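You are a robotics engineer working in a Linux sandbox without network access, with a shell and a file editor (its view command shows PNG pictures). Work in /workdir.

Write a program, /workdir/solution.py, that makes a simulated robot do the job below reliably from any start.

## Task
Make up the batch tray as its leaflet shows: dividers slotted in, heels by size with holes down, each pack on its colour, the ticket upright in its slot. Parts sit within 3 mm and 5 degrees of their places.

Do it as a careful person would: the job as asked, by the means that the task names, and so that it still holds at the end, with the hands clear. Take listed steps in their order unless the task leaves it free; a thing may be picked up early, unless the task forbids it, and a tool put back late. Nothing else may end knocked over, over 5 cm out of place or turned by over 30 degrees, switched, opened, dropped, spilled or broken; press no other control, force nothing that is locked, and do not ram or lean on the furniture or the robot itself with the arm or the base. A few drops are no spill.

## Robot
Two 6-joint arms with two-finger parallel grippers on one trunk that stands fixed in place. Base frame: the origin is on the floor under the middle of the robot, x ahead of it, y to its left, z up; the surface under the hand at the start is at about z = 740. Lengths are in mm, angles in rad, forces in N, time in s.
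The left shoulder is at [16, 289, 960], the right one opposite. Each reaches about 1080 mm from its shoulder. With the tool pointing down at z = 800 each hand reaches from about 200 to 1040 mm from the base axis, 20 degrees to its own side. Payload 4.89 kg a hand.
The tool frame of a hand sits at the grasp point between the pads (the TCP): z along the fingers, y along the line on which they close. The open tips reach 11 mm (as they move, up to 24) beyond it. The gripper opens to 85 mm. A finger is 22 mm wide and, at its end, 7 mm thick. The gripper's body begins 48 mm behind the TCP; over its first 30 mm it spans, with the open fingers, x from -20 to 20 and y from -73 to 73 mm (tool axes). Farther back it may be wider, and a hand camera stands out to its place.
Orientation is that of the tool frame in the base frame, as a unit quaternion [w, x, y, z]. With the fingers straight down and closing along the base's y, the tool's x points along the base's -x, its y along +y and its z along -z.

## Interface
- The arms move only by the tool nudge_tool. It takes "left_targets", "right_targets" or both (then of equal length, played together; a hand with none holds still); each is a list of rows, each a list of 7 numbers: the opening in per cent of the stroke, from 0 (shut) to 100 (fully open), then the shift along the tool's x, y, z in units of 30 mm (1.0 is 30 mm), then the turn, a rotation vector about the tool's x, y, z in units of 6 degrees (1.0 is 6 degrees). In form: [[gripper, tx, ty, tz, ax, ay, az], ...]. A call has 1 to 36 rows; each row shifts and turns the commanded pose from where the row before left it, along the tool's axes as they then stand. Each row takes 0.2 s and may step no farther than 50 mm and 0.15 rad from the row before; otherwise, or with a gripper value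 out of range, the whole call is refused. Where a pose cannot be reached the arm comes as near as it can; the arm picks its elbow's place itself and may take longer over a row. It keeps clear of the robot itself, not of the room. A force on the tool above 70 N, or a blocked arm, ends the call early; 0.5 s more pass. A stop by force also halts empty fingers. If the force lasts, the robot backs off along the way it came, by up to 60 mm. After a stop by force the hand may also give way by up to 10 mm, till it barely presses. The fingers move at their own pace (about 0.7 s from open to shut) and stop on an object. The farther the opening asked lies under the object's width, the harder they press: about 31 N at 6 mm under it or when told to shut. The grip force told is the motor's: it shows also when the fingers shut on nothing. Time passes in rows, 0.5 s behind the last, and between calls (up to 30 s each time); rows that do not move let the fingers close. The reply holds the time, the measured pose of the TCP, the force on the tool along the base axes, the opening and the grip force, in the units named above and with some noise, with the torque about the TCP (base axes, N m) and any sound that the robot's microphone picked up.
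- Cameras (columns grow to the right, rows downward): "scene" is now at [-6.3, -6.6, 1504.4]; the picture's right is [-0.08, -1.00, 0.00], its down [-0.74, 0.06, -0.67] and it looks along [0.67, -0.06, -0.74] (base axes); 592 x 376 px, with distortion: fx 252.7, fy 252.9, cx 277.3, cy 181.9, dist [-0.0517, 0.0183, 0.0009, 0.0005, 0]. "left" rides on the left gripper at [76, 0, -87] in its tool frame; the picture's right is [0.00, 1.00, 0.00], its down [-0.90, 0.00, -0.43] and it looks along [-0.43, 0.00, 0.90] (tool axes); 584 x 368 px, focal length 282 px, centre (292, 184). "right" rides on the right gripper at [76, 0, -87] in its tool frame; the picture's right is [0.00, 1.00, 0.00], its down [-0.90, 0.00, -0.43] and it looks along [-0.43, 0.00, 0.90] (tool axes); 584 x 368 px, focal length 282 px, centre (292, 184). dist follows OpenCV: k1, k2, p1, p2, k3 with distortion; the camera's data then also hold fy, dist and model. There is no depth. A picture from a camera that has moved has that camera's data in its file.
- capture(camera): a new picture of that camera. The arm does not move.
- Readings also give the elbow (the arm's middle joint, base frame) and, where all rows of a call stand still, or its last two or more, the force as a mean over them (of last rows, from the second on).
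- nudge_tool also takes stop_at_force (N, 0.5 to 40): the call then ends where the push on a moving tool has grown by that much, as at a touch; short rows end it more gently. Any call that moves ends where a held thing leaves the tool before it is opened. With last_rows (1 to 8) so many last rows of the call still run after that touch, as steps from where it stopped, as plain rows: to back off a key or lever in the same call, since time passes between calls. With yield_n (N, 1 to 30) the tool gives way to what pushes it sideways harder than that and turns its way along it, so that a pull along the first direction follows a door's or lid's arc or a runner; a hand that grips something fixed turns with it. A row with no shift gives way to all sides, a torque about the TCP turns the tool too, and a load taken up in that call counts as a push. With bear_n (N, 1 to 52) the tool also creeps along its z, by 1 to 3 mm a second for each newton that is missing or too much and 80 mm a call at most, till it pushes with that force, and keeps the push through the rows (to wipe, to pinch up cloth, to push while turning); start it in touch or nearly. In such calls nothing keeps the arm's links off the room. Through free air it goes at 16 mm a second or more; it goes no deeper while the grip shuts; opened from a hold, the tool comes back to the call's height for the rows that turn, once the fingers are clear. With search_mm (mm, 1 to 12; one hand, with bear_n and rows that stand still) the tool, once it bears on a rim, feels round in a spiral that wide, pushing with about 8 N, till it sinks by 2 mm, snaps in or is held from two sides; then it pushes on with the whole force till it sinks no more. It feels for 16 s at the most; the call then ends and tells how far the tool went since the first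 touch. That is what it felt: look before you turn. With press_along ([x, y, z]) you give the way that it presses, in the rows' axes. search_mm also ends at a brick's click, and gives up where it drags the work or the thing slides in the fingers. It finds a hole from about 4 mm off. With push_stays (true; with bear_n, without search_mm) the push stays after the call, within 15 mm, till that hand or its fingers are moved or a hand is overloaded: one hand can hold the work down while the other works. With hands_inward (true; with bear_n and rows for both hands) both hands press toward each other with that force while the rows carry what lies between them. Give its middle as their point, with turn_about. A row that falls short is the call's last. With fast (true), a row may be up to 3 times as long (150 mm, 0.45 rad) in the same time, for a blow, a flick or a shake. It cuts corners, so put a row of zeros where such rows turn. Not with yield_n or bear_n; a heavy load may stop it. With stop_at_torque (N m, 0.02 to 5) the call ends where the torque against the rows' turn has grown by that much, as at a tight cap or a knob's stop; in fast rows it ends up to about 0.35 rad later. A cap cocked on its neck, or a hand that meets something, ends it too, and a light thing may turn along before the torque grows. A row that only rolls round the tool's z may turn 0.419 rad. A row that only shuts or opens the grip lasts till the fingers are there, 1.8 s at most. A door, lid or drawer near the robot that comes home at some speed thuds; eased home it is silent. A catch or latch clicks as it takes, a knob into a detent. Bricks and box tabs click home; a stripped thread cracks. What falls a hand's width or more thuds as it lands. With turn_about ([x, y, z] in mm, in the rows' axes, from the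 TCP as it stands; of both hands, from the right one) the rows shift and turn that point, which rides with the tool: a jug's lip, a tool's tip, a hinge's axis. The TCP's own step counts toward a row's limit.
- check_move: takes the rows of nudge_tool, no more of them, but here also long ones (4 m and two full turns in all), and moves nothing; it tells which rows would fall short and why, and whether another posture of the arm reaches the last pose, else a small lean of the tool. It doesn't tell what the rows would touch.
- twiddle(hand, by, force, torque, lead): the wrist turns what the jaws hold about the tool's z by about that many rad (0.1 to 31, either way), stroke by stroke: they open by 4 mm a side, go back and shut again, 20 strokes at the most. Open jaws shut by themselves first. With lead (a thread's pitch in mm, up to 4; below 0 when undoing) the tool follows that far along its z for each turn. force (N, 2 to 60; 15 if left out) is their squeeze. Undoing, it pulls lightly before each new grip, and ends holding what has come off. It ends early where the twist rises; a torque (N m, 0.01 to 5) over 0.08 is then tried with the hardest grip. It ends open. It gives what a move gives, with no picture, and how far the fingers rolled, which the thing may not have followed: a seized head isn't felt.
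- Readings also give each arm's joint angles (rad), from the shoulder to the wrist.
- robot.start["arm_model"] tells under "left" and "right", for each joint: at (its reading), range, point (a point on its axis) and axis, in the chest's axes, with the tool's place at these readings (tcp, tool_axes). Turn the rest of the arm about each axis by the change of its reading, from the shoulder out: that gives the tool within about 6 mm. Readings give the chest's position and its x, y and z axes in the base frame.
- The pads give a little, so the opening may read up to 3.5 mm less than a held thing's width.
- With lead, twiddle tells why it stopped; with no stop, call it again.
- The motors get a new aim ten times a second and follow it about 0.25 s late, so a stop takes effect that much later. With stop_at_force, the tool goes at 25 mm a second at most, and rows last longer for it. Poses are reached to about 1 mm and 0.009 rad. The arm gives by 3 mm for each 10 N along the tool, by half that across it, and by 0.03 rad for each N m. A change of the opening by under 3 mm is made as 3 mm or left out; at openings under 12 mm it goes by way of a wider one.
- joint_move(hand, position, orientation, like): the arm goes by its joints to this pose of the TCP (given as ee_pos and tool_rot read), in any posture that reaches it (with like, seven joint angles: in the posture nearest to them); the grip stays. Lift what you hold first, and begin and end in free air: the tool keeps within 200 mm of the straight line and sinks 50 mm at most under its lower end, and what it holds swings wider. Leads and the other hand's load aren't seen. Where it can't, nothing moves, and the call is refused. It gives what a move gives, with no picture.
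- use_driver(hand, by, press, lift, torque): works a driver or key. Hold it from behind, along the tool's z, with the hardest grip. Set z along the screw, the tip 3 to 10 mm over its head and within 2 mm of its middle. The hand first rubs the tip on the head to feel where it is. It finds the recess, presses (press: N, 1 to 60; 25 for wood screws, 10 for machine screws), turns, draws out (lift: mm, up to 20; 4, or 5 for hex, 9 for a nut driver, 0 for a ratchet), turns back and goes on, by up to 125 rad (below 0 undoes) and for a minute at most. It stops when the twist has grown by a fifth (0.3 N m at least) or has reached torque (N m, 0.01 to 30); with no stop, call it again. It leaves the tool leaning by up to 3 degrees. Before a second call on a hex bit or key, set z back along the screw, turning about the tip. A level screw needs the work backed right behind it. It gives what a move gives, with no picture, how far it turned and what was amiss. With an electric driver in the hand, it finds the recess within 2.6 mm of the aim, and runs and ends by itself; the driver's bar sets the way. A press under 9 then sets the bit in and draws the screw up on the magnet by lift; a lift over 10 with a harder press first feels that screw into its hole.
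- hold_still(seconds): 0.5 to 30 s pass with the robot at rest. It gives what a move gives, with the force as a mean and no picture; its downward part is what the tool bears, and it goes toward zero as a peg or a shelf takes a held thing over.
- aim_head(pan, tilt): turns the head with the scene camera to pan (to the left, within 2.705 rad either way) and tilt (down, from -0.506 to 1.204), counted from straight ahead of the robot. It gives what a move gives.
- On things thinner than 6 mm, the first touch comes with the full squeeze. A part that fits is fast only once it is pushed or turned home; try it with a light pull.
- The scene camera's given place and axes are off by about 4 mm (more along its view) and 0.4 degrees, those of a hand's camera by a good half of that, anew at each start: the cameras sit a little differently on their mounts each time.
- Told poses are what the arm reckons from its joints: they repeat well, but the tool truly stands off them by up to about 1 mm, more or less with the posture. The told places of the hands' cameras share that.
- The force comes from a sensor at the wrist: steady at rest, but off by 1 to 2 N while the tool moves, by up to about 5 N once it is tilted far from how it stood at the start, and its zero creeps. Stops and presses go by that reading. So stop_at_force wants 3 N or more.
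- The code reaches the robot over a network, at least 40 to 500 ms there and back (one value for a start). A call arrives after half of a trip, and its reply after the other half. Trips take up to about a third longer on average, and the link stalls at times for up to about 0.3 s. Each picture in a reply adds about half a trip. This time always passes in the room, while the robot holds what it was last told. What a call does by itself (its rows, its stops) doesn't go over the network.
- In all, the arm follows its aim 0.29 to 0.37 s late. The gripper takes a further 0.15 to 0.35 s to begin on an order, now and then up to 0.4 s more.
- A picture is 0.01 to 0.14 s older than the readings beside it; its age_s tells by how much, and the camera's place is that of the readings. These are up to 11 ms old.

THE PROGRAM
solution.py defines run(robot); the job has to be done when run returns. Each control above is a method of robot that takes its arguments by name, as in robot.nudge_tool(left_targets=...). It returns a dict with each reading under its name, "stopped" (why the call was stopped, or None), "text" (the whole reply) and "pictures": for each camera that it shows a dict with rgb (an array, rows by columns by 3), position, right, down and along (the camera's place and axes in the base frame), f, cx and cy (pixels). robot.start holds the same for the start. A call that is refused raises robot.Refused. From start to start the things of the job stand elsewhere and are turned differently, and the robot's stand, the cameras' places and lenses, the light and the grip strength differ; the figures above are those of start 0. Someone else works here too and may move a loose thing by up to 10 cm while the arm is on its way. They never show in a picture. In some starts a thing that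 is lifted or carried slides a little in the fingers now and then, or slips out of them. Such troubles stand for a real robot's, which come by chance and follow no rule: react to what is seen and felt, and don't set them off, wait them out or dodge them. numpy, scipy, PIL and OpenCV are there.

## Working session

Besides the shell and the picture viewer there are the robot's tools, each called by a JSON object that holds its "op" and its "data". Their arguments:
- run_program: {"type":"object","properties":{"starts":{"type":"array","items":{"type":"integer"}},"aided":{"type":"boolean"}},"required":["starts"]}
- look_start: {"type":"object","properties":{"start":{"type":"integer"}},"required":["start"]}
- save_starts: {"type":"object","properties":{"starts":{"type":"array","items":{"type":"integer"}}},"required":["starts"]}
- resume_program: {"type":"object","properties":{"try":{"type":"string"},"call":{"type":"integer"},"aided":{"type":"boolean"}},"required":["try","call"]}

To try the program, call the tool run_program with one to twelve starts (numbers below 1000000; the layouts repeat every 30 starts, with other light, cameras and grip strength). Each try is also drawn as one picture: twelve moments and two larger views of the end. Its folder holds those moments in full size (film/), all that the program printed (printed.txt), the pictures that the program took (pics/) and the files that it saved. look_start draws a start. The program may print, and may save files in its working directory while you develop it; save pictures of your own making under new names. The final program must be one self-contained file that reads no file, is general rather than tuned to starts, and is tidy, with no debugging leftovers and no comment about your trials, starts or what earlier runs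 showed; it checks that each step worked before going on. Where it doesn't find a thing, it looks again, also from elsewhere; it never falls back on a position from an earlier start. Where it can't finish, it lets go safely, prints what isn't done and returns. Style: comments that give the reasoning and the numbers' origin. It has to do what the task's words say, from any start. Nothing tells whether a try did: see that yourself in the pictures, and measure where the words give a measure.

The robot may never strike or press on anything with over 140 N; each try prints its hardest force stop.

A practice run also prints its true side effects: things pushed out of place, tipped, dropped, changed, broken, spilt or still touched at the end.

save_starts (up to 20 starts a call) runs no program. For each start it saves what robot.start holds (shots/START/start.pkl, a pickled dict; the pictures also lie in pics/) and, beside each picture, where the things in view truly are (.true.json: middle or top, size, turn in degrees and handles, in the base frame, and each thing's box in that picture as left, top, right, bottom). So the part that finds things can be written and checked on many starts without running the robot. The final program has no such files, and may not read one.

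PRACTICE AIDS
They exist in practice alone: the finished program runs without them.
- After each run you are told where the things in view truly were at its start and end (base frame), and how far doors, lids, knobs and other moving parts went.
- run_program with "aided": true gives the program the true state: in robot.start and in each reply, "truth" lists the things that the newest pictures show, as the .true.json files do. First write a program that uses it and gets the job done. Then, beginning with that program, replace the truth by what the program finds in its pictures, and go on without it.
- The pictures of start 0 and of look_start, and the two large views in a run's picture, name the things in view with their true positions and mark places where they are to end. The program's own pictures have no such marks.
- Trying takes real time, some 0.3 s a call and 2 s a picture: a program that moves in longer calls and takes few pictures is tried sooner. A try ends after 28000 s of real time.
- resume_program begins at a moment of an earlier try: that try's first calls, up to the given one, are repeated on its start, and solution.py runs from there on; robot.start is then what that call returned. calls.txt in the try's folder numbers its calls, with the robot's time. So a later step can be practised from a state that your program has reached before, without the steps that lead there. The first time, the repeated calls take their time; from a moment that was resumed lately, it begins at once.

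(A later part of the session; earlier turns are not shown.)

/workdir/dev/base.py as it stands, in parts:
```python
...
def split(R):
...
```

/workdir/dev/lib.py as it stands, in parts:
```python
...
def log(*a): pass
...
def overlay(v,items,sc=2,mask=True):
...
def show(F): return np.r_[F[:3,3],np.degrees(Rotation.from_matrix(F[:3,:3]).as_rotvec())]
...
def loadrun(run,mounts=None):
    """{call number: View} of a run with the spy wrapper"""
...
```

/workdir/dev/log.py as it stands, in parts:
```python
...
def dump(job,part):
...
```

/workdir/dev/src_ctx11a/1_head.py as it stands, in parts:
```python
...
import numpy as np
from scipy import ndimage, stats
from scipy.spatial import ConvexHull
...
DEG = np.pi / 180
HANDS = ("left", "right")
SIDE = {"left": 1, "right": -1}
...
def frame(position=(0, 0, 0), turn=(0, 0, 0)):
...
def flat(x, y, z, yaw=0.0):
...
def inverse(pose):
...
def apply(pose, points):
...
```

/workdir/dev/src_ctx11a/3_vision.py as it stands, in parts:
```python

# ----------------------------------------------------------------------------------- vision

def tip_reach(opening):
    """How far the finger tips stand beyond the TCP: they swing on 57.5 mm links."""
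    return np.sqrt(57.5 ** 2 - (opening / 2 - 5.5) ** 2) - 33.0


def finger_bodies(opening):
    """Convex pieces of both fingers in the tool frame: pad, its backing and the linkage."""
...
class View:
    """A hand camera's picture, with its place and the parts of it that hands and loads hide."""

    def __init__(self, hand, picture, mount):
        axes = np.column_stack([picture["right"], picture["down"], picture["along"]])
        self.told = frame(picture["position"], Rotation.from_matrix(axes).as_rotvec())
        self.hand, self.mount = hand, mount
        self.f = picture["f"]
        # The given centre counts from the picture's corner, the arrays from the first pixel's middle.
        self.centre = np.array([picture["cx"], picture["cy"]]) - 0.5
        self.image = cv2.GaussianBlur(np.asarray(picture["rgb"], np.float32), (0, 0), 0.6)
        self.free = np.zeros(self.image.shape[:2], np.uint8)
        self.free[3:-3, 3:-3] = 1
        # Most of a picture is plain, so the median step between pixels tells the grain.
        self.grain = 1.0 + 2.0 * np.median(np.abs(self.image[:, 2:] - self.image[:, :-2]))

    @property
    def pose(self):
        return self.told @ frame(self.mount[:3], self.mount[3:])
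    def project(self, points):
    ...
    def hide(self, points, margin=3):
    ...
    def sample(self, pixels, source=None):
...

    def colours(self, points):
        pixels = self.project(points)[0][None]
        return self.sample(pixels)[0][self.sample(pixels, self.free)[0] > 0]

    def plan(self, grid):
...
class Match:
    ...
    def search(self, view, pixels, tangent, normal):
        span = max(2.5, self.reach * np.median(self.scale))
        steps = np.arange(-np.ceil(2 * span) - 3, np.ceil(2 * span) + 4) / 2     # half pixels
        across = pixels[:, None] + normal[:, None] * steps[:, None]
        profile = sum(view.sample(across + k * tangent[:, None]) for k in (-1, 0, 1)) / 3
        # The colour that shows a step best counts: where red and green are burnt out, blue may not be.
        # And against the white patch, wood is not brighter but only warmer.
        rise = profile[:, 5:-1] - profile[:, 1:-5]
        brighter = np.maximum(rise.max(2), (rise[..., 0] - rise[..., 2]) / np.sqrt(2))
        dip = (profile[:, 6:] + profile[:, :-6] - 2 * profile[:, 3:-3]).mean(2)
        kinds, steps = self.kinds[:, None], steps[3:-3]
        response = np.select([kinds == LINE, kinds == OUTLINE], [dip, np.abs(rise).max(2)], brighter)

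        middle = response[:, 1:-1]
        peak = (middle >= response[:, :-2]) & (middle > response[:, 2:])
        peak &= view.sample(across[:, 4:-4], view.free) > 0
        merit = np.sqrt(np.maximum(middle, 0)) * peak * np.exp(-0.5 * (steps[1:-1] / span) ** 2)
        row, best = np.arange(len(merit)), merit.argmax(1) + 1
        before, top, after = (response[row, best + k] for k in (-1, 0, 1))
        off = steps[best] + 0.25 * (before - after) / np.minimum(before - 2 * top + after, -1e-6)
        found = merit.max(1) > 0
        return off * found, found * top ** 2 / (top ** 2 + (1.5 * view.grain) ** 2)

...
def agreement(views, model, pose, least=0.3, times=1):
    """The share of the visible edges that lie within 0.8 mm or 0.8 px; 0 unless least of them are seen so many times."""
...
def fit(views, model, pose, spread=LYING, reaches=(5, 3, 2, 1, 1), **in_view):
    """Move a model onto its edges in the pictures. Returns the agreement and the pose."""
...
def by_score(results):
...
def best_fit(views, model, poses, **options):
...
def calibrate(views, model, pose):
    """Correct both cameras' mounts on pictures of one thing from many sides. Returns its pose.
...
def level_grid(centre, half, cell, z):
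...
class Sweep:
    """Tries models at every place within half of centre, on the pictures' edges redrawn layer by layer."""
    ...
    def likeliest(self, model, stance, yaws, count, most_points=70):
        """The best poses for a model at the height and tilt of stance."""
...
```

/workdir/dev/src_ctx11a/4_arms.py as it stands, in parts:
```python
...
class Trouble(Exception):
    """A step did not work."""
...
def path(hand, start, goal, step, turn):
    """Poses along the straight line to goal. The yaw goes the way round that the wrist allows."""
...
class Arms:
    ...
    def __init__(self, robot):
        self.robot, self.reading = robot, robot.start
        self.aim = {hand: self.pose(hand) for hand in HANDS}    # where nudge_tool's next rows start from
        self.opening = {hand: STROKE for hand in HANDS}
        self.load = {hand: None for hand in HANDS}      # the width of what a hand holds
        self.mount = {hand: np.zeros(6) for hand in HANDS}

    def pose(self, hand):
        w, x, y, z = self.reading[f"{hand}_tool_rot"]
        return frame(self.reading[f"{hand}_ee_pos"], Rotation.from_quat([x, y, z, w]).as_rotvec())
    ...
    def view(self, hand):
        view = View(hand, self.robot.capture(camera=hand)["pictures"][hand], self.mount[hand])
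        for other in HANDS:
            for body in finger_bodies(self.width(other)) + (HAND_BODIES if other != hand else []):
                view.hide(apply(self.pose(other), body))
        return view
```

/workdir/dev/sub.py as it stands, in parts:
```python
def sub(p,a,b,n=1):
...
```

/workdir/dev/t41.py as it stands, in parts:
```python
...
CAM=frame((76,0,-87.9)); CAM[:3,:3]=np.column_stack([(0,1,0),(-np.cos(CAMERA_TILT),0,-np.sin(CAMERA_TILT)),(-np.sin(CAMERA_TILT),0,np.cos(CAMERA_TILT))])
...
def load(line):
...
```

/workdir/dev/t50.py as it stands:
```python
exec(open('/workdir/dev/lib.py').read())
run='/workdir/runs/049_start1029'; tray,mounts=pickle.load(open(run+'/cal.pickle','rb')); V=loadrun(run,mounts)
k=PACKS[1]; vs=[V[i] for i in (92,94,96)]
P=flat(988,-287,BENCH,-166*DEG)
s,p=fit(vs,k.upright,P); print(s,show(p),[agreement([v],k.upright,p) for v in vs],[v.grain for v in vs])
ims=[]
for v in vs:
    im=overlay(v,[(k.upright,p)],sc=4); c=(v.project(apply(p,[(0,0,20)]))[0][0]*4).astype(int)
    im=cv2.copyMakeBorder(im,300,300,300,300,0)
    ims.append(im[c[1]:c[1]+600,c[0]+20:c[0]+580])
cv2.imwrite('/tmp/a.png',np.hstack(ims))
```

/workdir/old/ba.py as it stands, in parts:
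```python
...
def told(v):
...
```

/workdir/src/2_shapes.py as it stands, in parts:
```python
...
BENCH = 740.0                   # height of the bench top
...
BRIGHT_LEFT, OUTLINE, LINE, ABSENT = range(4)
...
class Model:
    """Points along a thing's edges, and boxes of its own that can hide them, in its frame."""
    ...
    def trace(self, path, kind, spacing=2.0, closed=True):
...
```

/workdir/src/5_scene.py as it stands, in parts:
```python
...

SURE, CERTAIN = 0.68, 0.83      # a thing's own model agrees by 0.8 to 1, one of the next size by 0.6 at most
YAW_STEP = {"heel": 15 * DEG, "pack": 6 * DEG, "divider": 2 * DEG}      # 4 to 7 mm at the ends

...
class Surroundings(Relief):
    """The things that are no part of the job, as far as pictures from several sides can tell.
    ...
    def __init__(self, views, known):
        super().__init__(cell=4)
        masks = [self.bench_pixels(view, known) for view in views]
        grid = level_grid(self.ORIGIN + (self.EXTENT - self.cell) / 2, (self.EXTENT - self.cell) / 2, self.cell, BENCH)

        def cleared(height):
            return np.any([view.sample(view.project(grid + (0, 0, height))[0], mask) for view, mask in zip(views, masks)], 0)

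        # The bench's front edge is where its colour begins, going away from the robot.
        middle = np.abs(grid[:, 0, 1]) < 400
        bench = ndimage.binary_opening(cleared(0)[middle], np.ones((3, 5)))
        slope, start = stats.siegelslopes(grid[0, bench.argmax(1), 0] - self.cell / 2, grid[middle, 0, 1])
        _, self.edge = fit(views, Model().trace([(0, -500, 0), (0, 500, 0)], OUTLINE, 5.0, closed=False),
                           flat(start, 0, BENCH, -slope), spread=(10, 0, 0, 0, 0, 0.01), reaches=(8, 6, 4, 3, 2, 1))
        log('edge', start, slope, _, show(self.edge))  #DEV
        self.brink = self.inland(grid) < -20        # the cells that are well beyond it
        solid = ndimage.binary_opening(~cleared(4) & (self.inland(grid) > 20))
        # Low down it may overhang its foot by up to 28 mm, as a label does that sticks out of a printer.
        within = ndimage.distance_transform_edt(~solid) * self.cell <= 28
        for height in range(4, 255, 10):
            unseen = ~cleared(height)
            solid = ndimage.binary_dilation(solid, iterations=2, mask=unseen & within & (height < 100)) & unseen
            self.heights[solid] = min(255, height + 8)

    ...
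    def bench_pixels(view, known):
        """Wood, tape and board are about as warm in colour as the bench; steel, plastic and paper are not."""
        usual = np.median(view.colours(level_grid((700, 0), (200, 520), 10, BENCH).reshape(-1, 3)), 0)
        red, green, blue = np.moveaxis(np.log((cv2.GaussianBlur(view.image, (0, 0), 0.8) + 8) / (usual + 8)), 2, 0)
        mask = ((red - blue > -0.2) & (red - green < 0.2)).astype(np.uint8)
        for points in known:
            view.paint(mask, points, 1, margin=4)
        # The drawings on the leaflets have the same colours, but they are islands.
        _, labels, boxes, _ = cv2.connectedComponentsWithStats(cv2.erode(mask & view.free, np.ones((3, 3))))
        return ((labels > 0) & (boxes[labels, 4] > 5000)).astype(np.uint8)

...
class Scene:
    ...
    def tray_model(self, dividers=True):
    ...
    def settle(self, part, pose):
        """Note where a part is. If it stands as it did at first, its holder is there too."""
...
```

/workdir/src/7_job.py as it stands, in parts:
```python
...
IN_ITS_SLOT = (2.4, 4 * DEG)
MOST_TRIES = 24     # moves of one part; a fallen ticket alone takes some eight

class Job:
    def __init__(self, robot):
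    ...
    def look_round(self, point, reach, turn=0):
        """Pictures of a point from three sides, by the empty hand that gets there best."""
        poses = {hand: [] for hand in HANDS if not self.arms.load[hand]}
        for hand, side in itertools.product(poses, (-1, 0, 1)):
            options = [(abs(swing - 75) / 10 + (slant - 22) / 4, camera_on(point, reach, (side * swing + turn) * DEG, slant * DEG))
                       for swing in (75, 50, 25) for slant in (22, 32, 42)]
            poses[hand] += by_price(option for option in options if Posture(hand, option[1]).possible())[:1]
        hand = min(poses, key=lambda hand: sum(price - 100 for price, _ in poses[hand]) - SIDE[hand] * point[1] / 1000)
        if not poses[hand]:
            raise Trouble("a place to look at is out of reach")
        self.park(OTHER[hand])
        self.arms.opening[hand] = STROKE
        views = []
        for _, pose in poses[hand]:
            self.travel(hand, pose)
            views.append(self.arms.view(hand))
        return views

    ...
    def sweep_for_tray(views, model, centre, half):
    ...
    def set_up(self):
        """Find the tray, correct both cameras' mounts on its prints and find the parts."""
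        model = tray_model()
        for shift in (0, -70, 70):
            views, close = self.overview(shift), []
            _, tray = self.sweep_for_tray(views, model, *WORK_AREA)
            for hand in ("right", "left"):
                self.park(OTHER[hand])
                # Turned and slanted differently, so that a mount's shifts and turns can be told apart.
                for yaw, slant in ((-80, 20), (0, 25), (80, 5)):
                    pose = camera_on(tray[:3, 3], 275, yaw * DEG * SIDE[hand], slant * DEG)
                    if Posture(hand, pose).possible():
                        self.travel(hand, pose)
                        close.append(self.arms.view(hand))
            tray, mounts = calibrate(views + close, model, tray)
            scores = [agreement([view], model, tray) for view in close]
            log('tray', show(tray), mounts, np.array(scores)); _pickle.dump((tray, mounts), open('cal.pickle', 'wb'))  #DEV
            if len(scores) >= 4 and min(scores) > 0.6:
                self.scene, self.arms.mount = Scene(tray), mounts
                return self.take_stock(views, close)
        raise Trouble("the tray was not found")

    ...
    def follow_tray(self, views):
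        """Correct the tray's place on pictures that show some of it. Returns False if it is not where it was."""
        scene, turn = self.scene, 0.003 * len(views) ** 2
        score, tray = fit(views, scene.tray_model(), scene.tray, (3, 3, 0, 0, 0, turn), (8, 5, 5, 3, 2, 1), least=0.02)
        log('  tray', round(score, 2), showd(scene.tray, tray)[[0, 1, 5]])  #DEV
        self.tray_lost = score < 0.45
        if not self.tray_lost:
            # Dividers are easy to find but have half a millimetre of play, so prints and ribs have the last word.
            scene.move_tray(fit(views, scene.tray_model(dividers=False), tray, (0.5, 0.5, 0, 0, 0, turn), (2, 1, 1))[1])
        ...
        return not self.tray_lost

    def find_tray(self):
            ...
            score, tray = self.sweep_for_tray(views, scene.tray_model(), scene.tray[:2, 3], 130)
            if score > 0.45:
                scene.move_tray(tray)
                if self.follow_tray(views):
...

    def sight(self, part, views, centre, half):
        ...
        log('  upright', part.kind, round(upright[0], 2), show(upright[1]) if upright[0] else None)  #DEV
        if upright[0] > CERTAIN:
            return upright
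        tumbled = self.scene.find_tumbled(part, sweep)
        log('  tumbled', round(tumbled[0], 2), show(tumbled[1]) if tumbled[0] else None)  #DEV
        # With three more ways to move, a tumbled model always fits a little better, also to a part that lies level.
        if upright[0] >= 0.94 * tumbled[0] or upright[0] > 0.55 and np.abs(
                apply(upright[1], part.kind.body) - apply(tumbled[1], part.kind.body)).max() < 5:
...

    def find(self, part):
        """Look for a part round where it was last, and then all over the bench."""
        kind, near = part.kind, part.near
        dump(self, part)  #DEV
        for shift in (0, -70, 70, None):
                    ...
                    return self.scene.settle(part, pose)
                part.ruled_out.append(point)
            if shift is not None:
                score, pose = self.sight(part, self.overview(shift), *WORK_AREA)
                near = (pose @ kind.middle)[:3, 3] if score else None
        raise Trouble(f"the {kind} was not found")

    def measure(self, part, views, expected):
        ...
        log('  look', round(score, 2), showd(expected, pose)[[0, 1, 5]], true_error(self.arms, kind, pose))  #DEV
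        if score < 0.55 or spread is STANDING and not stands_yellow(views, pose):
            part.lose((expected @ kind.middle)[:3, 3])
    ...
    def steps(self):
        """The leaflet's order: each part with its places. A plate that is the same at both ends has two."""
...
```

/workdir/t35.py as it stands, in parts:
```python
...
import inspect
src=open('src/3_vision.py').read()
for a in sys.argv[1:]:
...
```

View /tmp/a.png

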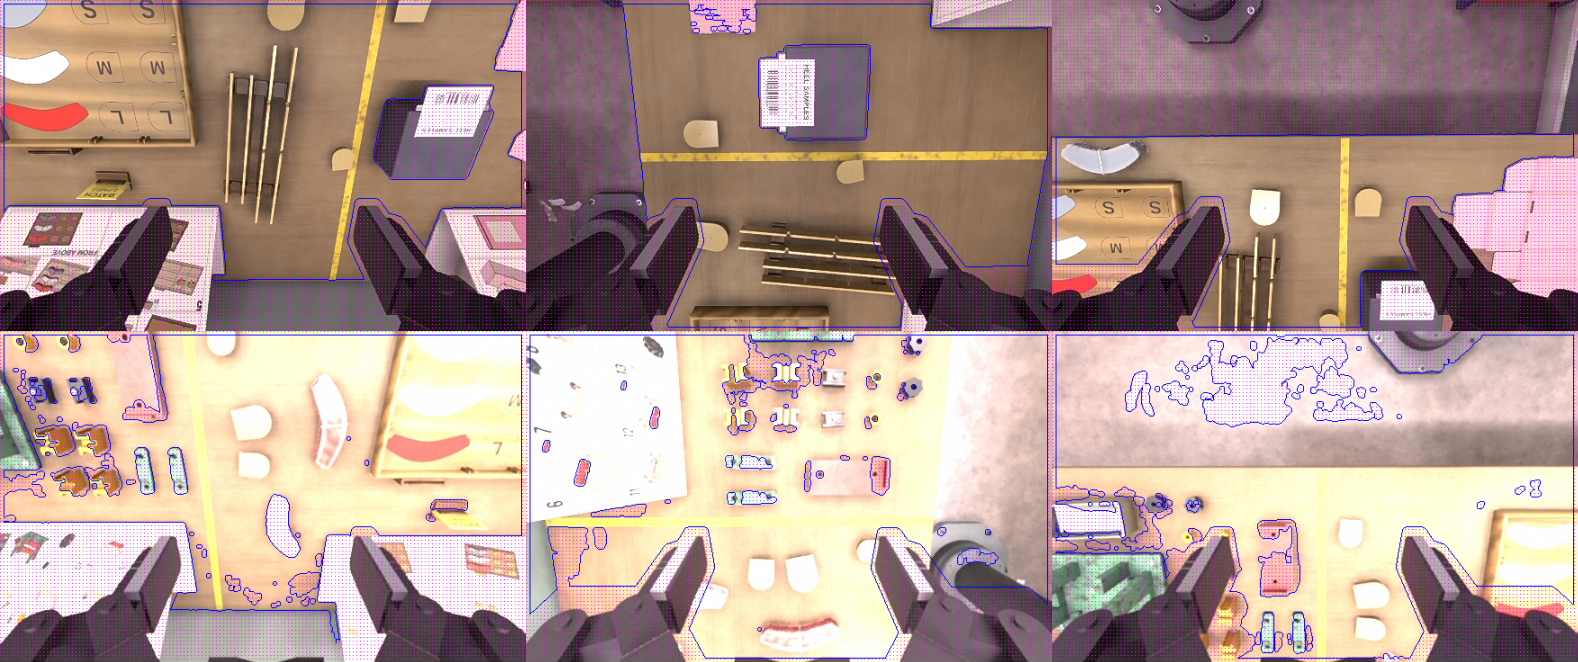

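```bash
cd /workdir && cp -r src dev/src_ctx12a && cat > /tmp/e1.py <<'E'
exec(open('dev/sub.py').read())
sub('src/3_vision.py','''# ----------------------------------------------------------------------------------- vision

def tip_reach''','''# ----------------------------------------------------------------------------------- vision

BURNT = 248     # a colour this bright has run into the camera's limit


def tip_reach''')
sub('src/3_vision.py','''        self.grain = 1.0 + 2.0 * np.median(np.abs(self.image[:, 2:] - self.image[:, :-2]))
''','''        self.grain = 1.0 + 2.0 * np.median(np.abs(self.image[:, 2:] - self.image[:, :-2]))
        # In an overexposed picture, what is burnt out to white spills over its edge by so many pixels.
        self.spill = np.interp(np.median(self.image[:230, :, 1]), (160, 220), (0, 1.2))
''')
sub('src/3_vision.py','''    def colours(self, points):
        pixels = self.project(points)[0][None]
        return self.sample(pixels)[0][self.sample(pixels, self.free)[0] > 0]
''','''    def is_white(self, pixels):
        return self.sample(pixels[None])[0].min(1) > BURNT

    def colours(self, points, source=None):
        pixels = self.project(points)[0][None]
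        return self.sample(pixels, source)[0][self.sample(pixels, self.free)[0] > 0]
''')
sub('src/3_vision.py','''        found = merit.max(1) > 0
''','''        for side in (1, -1) if view.spill else ():
            off = off + side * view.spill * view.is_white(pixels + normal * (steps[best] + 2 * side)[:, None])
        found = merit.max(1) > 0
''')
sub('src/5_scene.py','''        usual = np.median(view.colours(level_grid((700, 0), (200, 520), 10, BENCH).reshape(-1, 3)), 0)
        red, green, blue = np.moveaxis(np.log((cv2.GaussianBlur(view.image, (0, 0), 0.8) + 8) / (usual + 8)), 2, 0)
        mask = ((red - blue > -0.2) & (red - green < 0.2)).astype(np.uint8)
''','''        red, green, blue = np.moveaxis(np.log(cv2.GaussianBlur(view.image, (0, 0), 0.8) + 8), 2, 0)
        # Red burns out first. In wood it lies about as far over green as green does over blue.
        red = np.where(view.image[..., 0] > BURNT, np.maximum(red, 1.8 * green - 0.8 * blue), red)
        tints = np.dstack([red - blue, red - green])
        tints -= np.median(view.colours(level_grid((700, 0), (200, 520), 10, BENCH).reshape(-1, 3), tints), 0)
        mask = ((tints[..., 0] > -0.2) & (tints[..., 1] < 0.2)).astype(np.uint8)
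''')
E
python3 /tmp/e1.py && python3 dev/t50.py && cp /tmp/a.png /tmp/b.png && python3 dev/t52.py
```

```text
0.868244603485079 [ 988.04 -287.4   740.     -0.     -0.   -165.69] [0.9269595079223554, 0.8262407131202989, 0.8515335894125828] [np.float32(4.066124), np.float32(3.7434387), np.float32(4.330017)]
```

View /tmp/a.png

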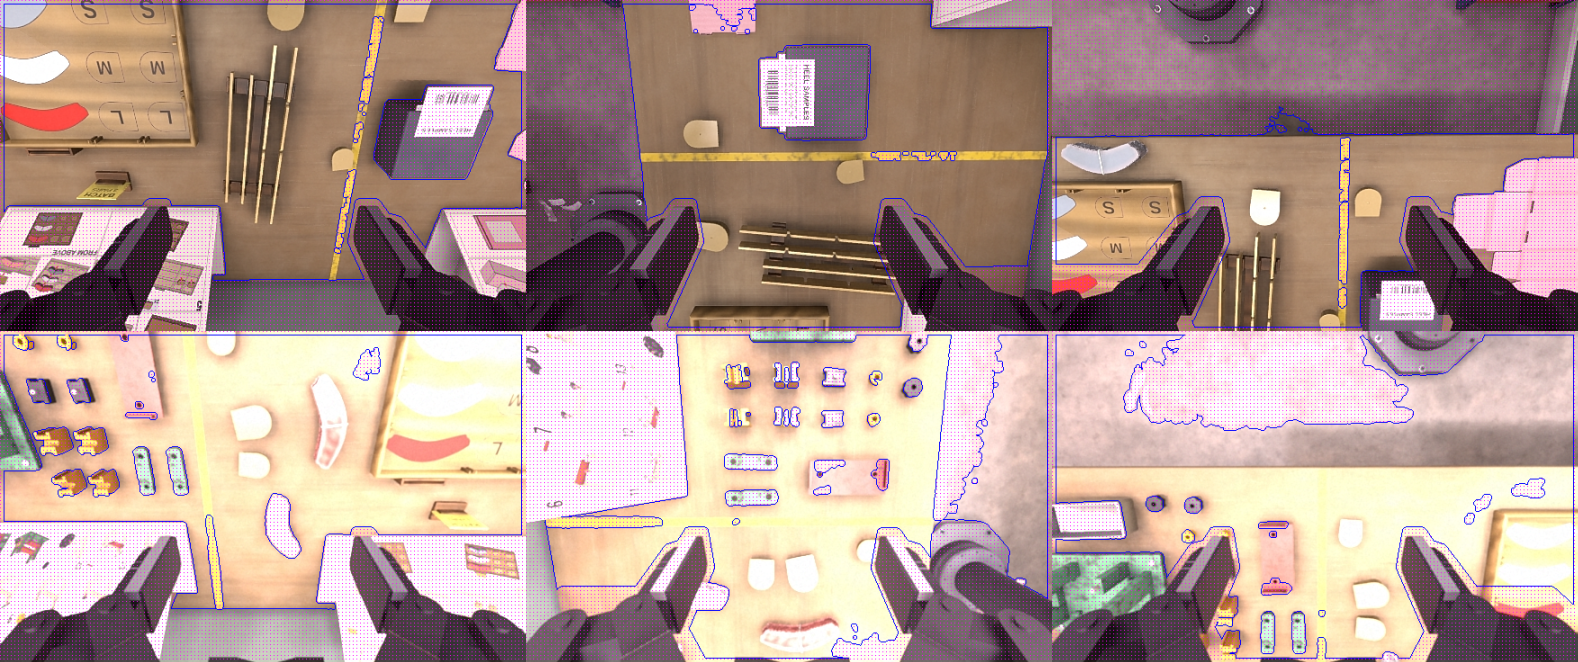

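```bash
cd /workdir && cat > /tmp/e2.py <<'E'
exec(open('dev/sub.py').read())
sub('src/5_scene.py','''        red = np.where(view.image[..., 0] > BURNT, np.maximum(red, 1.8 * green - 0.8 * blue), red)
        tints = np.dstack([red - blue, red - green])
        tints -= np.median(view.colours(level_grid((700, 0), (200, 520), 10, BENCH).reshape(-1, 3), tints), 0)
        mask = ((tints[..., 0] > -0.2) & (tints[..., 1] < 0.2)).astype(np.uint8)
''','''        full_red = np.where(view.image[..., 0] > BURNT, np.maximum(red, 1.8 * green - 0.8 * blue), red)
        over_blue, over_green = np.median(view.colours(level_grid((700, 0), (200, 520), 10, BENCH).reshape(-1, 3),
                                                       np.dstack([full_red - blue, full_red - green])), 0)
        mask = ((full_red - blue > over_blue - 0.2) & (red - green < over_green + 0.2)).astype(np.uint8)
''')
sub('src/5_scene.py','''        # The bench's front edge is where its colour begins, going away from the robot.
        middle = np.abs(grid[:, 0, 1]) < 400
        bench = ndimage.binary_opening(cleared(0)[middle], np.ones((3, 5)))
        slope, start = stats.siegelslopes(grid[0, bench.argmax(1), 0] - self.cell / 2, grid[middle, 0, 1])
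        _, self.edge = fit(views, Model().trace([(0, -500, 0), (0, 500, 0)], OUTLINE, 5.0, closed=False),
                           flat(start, 0, BENCH, -slope), spread=(10, 0, 0, 0, 0, 0.01), reaches=(8, 6, 4, 3, 2, 1))
        log('edge', start, slope, _, show(self.edge))  #DEV
''','''        # The bench's front edge is the only one a metre long that runs across between the robot and the tray.
        line = Model().trace([(0, -500, 0), (0, 500, 0)], OUTLINE, 5.0, closed=False)
        found = Sweep(views, (480, 0), (200, 2), 500, cell=4.0).likeliest(
            line, frame((0, 0, BENCH)), np.arange(-10, 10, 0.5) * DEG, count=4)
        _, self.edge = best_fit(views, line, found, spread=(10, 0, 0, 0, 0, 0.01))
        log('edge', _, show(self.edge))  #DEV
''')
sub('src/1_head.py','from scipy import ndimage, stats','from scipy import ndimage')
E
python3 /tmp/e2.py; grep -n 'stats\.' src/*.py
cat > dev/t53.py <<'E'
__name__='x'
exec(open('/workdir/dev/t41.py').read())
def first_views(run,n=6):
    out=[]
    for f in sorted(glob.glob(run+'/pics/*.json'),key=lambda f:int(os.path.basename(f).split('_')[0])):
        if 'true' in f or os.path.basename(f).startswith('000_'): continue
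        p=json.load(open(f)); p['rgb']=cv2.imread(f[:-5]+'.png')[...,::-1]; h=f[:-5].split('_')[-1]
        v=View(h,p,np.zeros(6)); v.rgb=p['rgb']; v.name=os.path.basename(f)
        for b in finger_bodies(85): v.hide(apply(v.told@inverse(CAM),b))
        out.append(v)
        if len(out)==n: break
    return out
def log(*a):
    if a[0]=='edge': print(f'{st}: {a[1]:.2f} {a[2][0]:.0f} {a[2][5]:.1f}',end=' | ')
for run in sorted(glob.glob('/workdir/runs/04[7-9]_start*'))+glob.glob('/workdir/runs/033_start203')+glob.glob('/workdir/runs/*_start142'):
    st=run.split('start')[1]; V=first_views(run); Surroundings(V,[]); 
    if max(v.spill for v in V): print('spill',[round(v.spill,1) for v in V])
E
time python3 dev/t53.py; python3 dev/t52.py
```

```text
1000: 0.44 499 -0.1 | 1001: 0.50 450 -0.0 | 1002: 0.64 502 0.1 | 1003: 0.45 451 0.5 | 1004: 0.43 451 0.2 | 1005: 0.50 554 -0.0 | 1006: 0.76 500 -0.0 | 1007: 0.64 501 -0.3 | 1008: 0.57 501 0.4 | 1009: 0.80 599 0.1 | 1010: 0.66 400 -0.1 | 1011: 0.47 600 0.2 | 1012: 0.38 600 0.3 | 1013: 0.57 446 -0.0 | 1014: 0.78 601 0.0 | 1015: 0.68 553 0.1 | 1016: 0.76 501 0.1 | 1017: 0.60 450 0.2 | 1018: 0.74 551 0.3 | 1019: 0.67 453 0.3 | 1020: 0.42 448 0.5 | 1021: 0.43 500 0.0 | 1022: 0.42 401 -0.2 | 1023: 0.54 449 0.2 | 1024: 0.62 451 0.0 | 1025: 0.44 451 0.1 | 1026: 0.80 600 -0.0 | 1027: 0.74 401 0.1 | 1028: 0.81 552 0.0 | 1029: 0.82 552 0.3 | spill [np.float64(0.0), np.float64(1.2), np.float64(0.0), np.float64(1.2), np.float64(0.0), np.float64(1.2)]
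203: 0.43 449 0.1 | spill [np.float64(0.0), np.float64(0.1), np.float64(0.0), np.float64(0.1), np.float64(0.0), np.float64(0.4)]
142: 0.51 600 0.3 | 
real	0m26.554s
user	0m26.764s
sys	0m1.600s
```

```bash
cd /workdir && cat > dev/t54.py <<'E'
exec(open('/workdir/dev/lib.py').read())
run='/workdir/runs/049_start1029'; V=loadrun(run); K=sorted(V); model=tray_model()
for r in range(3):
    vs=[V[k] for k in K[12*r:12*r+12]]
    for v in vs: v.mount=np.zeros(6)
    _,t=Job.sweep_for_tray(vs[:6],model,(750,40),60)
    t,m=calibrate(vs,model,t); print(show(t),m['right'][:3],m['left'][:3],np.round([agreement([v],model,t) for v in vs[6:]],2),np.round([v.spill for v in vs],1))
cv2.imwrite('/tmp/a.png',np.hstack([overlay(v,[(model,t)],sc=2)[:520,150:1050] for v in (vs[6],vs[8])]))
E
python3 dev/t54.py; grep -h '^tray' runs/04[0-9]*/log.txt | sed 's/.*} //' | tr -d '[]' | awk '{m=9; for(i=1;i<=NF;i++) if($i<m)m=$i; printf "%s ",m}'
```

```text
[750.25  39.59 740.    -0.    -0.   -90.02] [-1.09 -0.67 -5.59] [0.49 1.3  5.49] [0.64 0.79 0.6  0.96 0.93 0.98] [0.  1.2 0.  1.2 0.  1.2 1.2 1.2 1.2 0.  0.  0. ]
[750.29  39.6  740.    -0.    -0.   -90.02] [-1.41 -0.42 -5.18] [0.77 1.37 5.53] [0.58 0.7  0.58 0.92 0.97 0.97] [0.  1.2 0.  1.2 0.  1.2 1.2 1.2 1.2 0.  0.  0. ]
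[750.05  39.47 740.    -0.    -0.   -90.08] [-1.08 -0.76 -5.65] [0.54 1.22 5.64] [0.65 0.8  0.64 0.93 0.95 0.97] [0.  1.2 0.  1.2 0.  1.2 1.2 1.2 1.2 0.  0.  0. ]
0.9 0.93 0.91 0.96 0.94 0.92 0.86 0.94 0.95 0.93 0.96 0.89 0.93 0.95 0.95 0.89 0.93 0.94 0.89 0.92 0.89 0.93 0.89 0.87 0.91 0.96 0.94 0.93 0.95 0.91 0.93 0.95 0.95 0.89 0.92 0.94 0.92 0.56 0.55 0.65 
```

View /tmp/a.png

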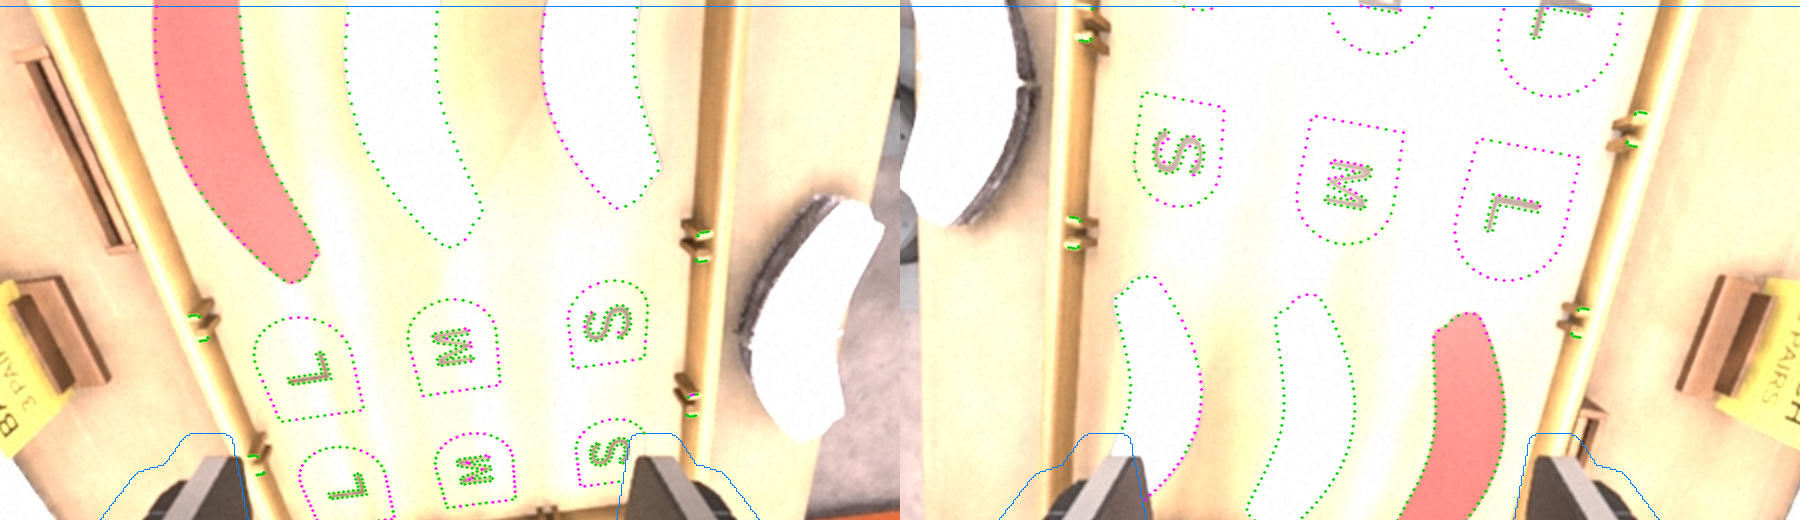

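```bash
cd /workdir && cat > /tmp/e3.py <<'E'
exec(open('dev/sub.py').read())
sub('src/3_vision.py','''        # In an overexposed picture, what is burnt out to white spills over its edge by so many pixels.
        self.spill = np.interp(np.median(self.image[:230, :, 1]), (160, 220), (0, 1.2))
''','''        # In an overexposed picture, what is burnt out to white spills over its edge by up to so many pixels.
        self.spill = np.interp(np.percentile(self.image[..., 1], 60), (155, 210), (0, 1.5))
''')
sub('src/3_vision.py','''        for side in (1, -1) if view.spill else ():
            off = off + side * view.spill * view.is_white(pixels + normal * (steps[best] + 2 * side)[:, None])
''','''        if view.spill:
            # A shift of the thing moves its two sides opposite ways, so what they have in common is the spill.
            white = sum(side * view.is_white(pixels + normal * (off + 2 * side)[:, None]) for side in (1, -1))
            off += white * np.clip(-np.clip(off, -3, 3) @ white / max(1, white @ white), 0, view.spill)
''')
E
python3 /tmp/e3.py; python3 dev/t50.py; python3 dev/t54.py; grep -h '^  tray' runs/049_start1029/log.txt | awk '{printf "%s ",$2}'; echo; grep -h '^  look' runs/049_start1029/log.txt | awk '{printf "%s ",$2}'; echo;  grep -h '^  tray' runs/0[34][0-9]*/log.txt | awk '{b=int($2*20)/20; c[b]++} END{for(k in c) print k, c[k]}' | sort -n | tr '\n' '|'
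```

```text
0.8975587358635018 [ 988.02 -287.41  740.     -0.     -0.   -165.53] [0.9457328620022794, 0.8895699881103805, 0.8573733574778457] [np.float32(4.066124), np.float32(3.7434387), np.float32(4.330017)]
[750.25  39.61 740.    -0.    -0.   -90.02] [-1.7  -1.   -5.23] [0.5  1.3  5.49] [0.69 0.83 0.65 0.96 0.94 0.98] [0.  1.5 0.  1.5 0.  1.5 1.5 1.5 1.5 0.  0.  0. ]
[750.27  39.64 740.    -0.    -0.   -90.02] [-1.76 -0.86 -4.74] [0.8  1.36 5.53] [0.67 0.74 0.64 0.92 0.97 0.97] [0.  1.5 0.  1.5 0.  1.5 1.5 1.5 1.5 0.  0.  0. ]
[750.04  39.57 740.    -0.    -0.   -90.09] [-1.65 -0.95 -5.13] [0.61 1.22 5.64] [0.71 0.84 0.72 0.93 0.95 0.97] [0.  1.5 0.  1.5 0.  1.5 1.5 1.5 1.5 0.  0.  0. ]
0.99 0.99 0.98 0.97 0.97 0.99 0.97 0.99 0.98 0.97 0.97 0.96 0.96 0.92 0.86 0.98 0.99 0.92 0.86 0.99 0.99 0.97 0.79 
0.73 0.72 0.8 0.71 0.76 0.99 0.99 0.98 0.97 0.98 1.0 0.99 1.0 0.99 0.99 0.99 0.98 0.99 0.99 0.98 0.99 0.99 0.99 0.99 0.85 0.8 0.79 0.81 0.84 0.84 0.8 0.79 0.84 0.83 0.82 0.81 0.86 0.77 0.77 0.81 0.8 0.81 0.78 0.82 0.81 0.82 0.84 0.8 0.8 0.77 0.84 0.79 0.85 0.82 0.77 0.76 0.74 0.8 0.76 0.76 0.76 0.78 0.78 0.77 0.76 0.74 0.76 0.79 0.77 0.77 0.74 0.79 
0 2|0.15 1|0.6 1|0.7 1|0.75 10|0.8 44|0.85 109|0.9 286|0.95 838|1 6|
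```

```bash
cd /workdir && cat > dev/expo2.py <<'E'
import glob,cv2,numpy as np,re,os
R={}
for f in glob.glob('runs/*/pics/000_[lr]*.png')+glob.glob('shots/*/pics/000_[lr]*.png'):
    st=int(re.search(r'(\d+)/pics',f)[1]); im=cv2.imread(f); h=f.split('_')[-1][:-4]
    others=sorted(glob.glob(os.path.dirname(f)+f'/*_{h}.png'))[1:4] if re.search(r'runs/0[3-9]',f) else []
    R[st,h[0]]=(np.median(im),np.median([np.median(cv2.imread(o)) for o in others]) if others else 0)
L=sorted(R.items(),key=lambda kv:kv[1][0]); print(len(L),np.percentile([v[0] for _,v in L],[1,10,50,90,99]))
print('bright',[(f'{k[0]}{k[1]}',int(v[0]),int(v[1])) for k,v in L[-12:]])
L=sorted(R.items(),key=lambda kv:kv[1][1]); print('by overview',[(f'{k[0]}{k[1]}',int(v[0]),int(v[1])) for k,v in L[-8:]])
E
python3 dev/expo2.py
```

```text
426 [ 81.    91.5  108.   129.   148.75]
bright [('2054l', 142, 0), ('2032r', 142, 0), ('2017l', 142, 0), ('147r', 145, 141), ('2051l', 145, 0), ('2025r', 145, 0), ('2010l', 148, 0), ('1000l', 149, 118), ('2013l', 154, 0), ('203r', 182, 153), ('1029r', 218, 226), ('11l', 228, 0)]
by overview [('200r', 135, 127), ('203l', 108, 128), ('161r', 129, 131), ('1026l', 115, 132), ('201r', 131, 141), ('147r', 145, 141), ('203r', 182, 153), ('1029r', 218, 226)]
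```

```bash
cd /workdir && cat > /tmp/e4.py <<'E'
exec(open('dev/sub.py').read())
sub('src/3_vision.py','''        # In an overexposed picture, what is burnt out to white spills over its edge by up to so many pixels.
        self.spill = np.interp(np.percentile(self.image[..., 1], 60), (155, 210), (0, 1.5))
''','')
sub('src/3_vision.py','''    def __init__(self, hand, picture, mount):''','''    def __init__(self, hand, picture, mount, spill=0.0):''')
sub('src/3_vision.py','''        self.hand, self.mount = hand, mount
''','''        self.hand, self.mount, self.spill = hand, mount, spill
''')
sub('src/4_arms.py','''        self.mount = {hand: np.zeros(6) for hand in HANDS}
''','''        self.mount = {hand: np.zeros(6) for hand in HANDS}
        # A picture's median is mostly 80 to 150. In an overexposed camera, white spills over its edge by up to 1.5 px.
        self.spill = {hand: np.interp(np.median(robot.start["pictures"][hand]["rgb"]), (150, 200), (0, 1.5)) for hand in HANDS}
''')
sub('src/4_arms.py','''["pictures"][hand], self.mount[hand])''','''["pictures"][hand], self.mount[hand], self.spill[hand])''')
sub('src/7_job.py','''by the empty hand that gets there best."""''','''by the empty hand that gets there and sees best."""''')
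sub('src/7_job.py','''        hand = min(poses, key=lambda hand: sum(price - 100 for price, _ in poses[hand]) - SIDE[hand] * point[1] / 1000)
''','''        hand = min(poses, key=lambda hand: sum(price + 3 * self.arms.spill[hand] - 100 for price, _ in poses[hand])
                   - SIDE[hand] * point[1] / 1000)
''')
sub('src/7_job.py','min(scores) > 0.6:','min(scores) > TRAY_SEEN:')
sub('src/7_job.py','self.tray_lost = score < 0.45','self.tray_lost = score < TRAY_SEEN')
sub('src/7_job.py','            if score > 0.45:\n','            if score > TRAY_SEEN:\n')
sub('src/7_job.py','''MOST_TRIES = 24''','''TRAY_SEEN = 0.45    # its model agrees by 0.9, in a glare by 0.6, and where it is not by 0.2
MOST_TRIES = 24''')
sub('src/7_job.py','''        if upright[0] > CERTAIN:
            return upright
''','''        if upright[0] > CERTAIN or self.undone is None:     # before the first step, nothing has fallen
            return upright
''')
E
python3 /tmp/e4.py; grep -n 'red pack t=' -A12 runs/049_start1029/log.txt | grep -v picture | cut -c1-180 | head -30
```

```text
324:red pack t=826.5 at [ 784.91 -214.17  740.      0.      0.      6.7 ] off [175.54 -42.77  -6.     0.     0.    96.65]
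325-  make room [0. 0. 0. 0. 0. 0.]
327-  look 0.85 [ 1.27 -0.36 -0.19] 
328-  grip 35.9 of 38.0 opening 56 [0.3, 0.0, 1.1]
329-  slide: [0.2, 0.5, 1.1]
331-  look 0.8 [-0.49 -0.3  -0.19] 
332:red pack t=850.5 at [ 784.45 -214.53  740.      0.      0.      6.52] off [175.9  -43.22  -6.     0.     0.    96.46]
333-  make room [ 0. -0.  0.  0.  0. -0.]
335-  look 0.79 [ 0.54  0.   -0.16] 
336-  grip 35.9 of 38.0 opening 56 [-0.1, 0.4, 1.0]
337-  slide: [0.5, 0.3, 1.5]
339-  look 0.81 [-0.35 -0.08  0.02] 
340:red pack t=872.1 at [ 784.12 -214.64  740.      0.      0.      6.54] off [176.01 -43.56  -6.     0.     0.    96.48]
341-  make room [-0.  0.  0.  0.  0.  0.]
343-  look 0.84 [ 0.46 -0.07 -0.52] 
344-  grip 35.9 of 38.0 opening 56 [-0.1, -0.6, 3.3]
345-  slide: [0.3, 0.2, 2.8]
347-  look 0.84 [-0.1  -0.02 -0.34] 
348:red pack t=894.2 at [ 784.02 -214.67  740.      0.      0.      6.2 ] off [176.04 -43.66  -6.     0.     0.    96.14]
349-  make room [ 0.  0.  0.  0.  0. -0.]
351-  look 0.8 [ 0.02 -0.21  0.04] 
352-  grip 35.9 of 38.0 opening 56 [0.3, 0.1, 0.7]
353-  slide: [0.0, 0.0, 1.0]
355-  look 0.79 [-0.13 -0.05 -0.27] 
356:red pack t=915.9 at [ 783.89 -214.74  740.      0.      0.      5.92] off [176.11 -43.79  -6.     0.     0.    95.87]
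357-  make room [-0.  0.  0.  0.  0. -0.]
359-  look 0.84 [-0.08  0.42 -0.07] 
360-  grip 35.9 of 38.0 opening 56 [-0.6, -0.3, 1.7]
361-  slide: [-0.3, 0.1, 1.2]
363-  look 0.83 [ 0.07 -0.28 -0.49] 
```

```bash
cd /workdir && cat > /tmp/e5.py <<'E'
exec(open('dev/sub.py').read())
sub('src/7_job.py','''        kind, near = part.kind, part.near
        dump(self, part)  #DEV''','''        kind, near, doubtful = part.kind, part.near, []
        dump(self, part)  #DEV''')
sub('src/7_job.py','''                part.ruled_out.append(point)
''','''                part.ruled_out.append(point)
                doubtful += [(score, pose)] * (score > LIKELY)
''')
sub('src/7_job.py','''        raise Trouble(f"the {kind} was not found")
''','''        if not doubtful:
            raise Trouble(f"the {kind} was not found")
        # Nothing on the bench fits better, and it is looked at once more before it is taken.
        return self.scene.settle(part, by_score(doubtful)[0][1])
''')
sub('src/7_job.py','upright[0] > 0.55 and','upright[0] > LIKELY and')
sub('src/7_job.py','if score < 0.55 or','if score < LIKELY or')
sub('src/5_scene.py','''SURE, CERTAIN = 0.68, 0.83      # a thing's own model agrees by 0.8 to 1, one of the next size by 0.6 at most
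''','''# A part's own model agrees by 0.8 to 1, in a glare by less, and one of the next size by 0.6 at most.
LIKELY, SURE, CERTAIN = 0.55, 0.68, 0.83
''')
E
python3 /tmp/e5.py; ./build.sh
```

```text
2382 solution.py
```

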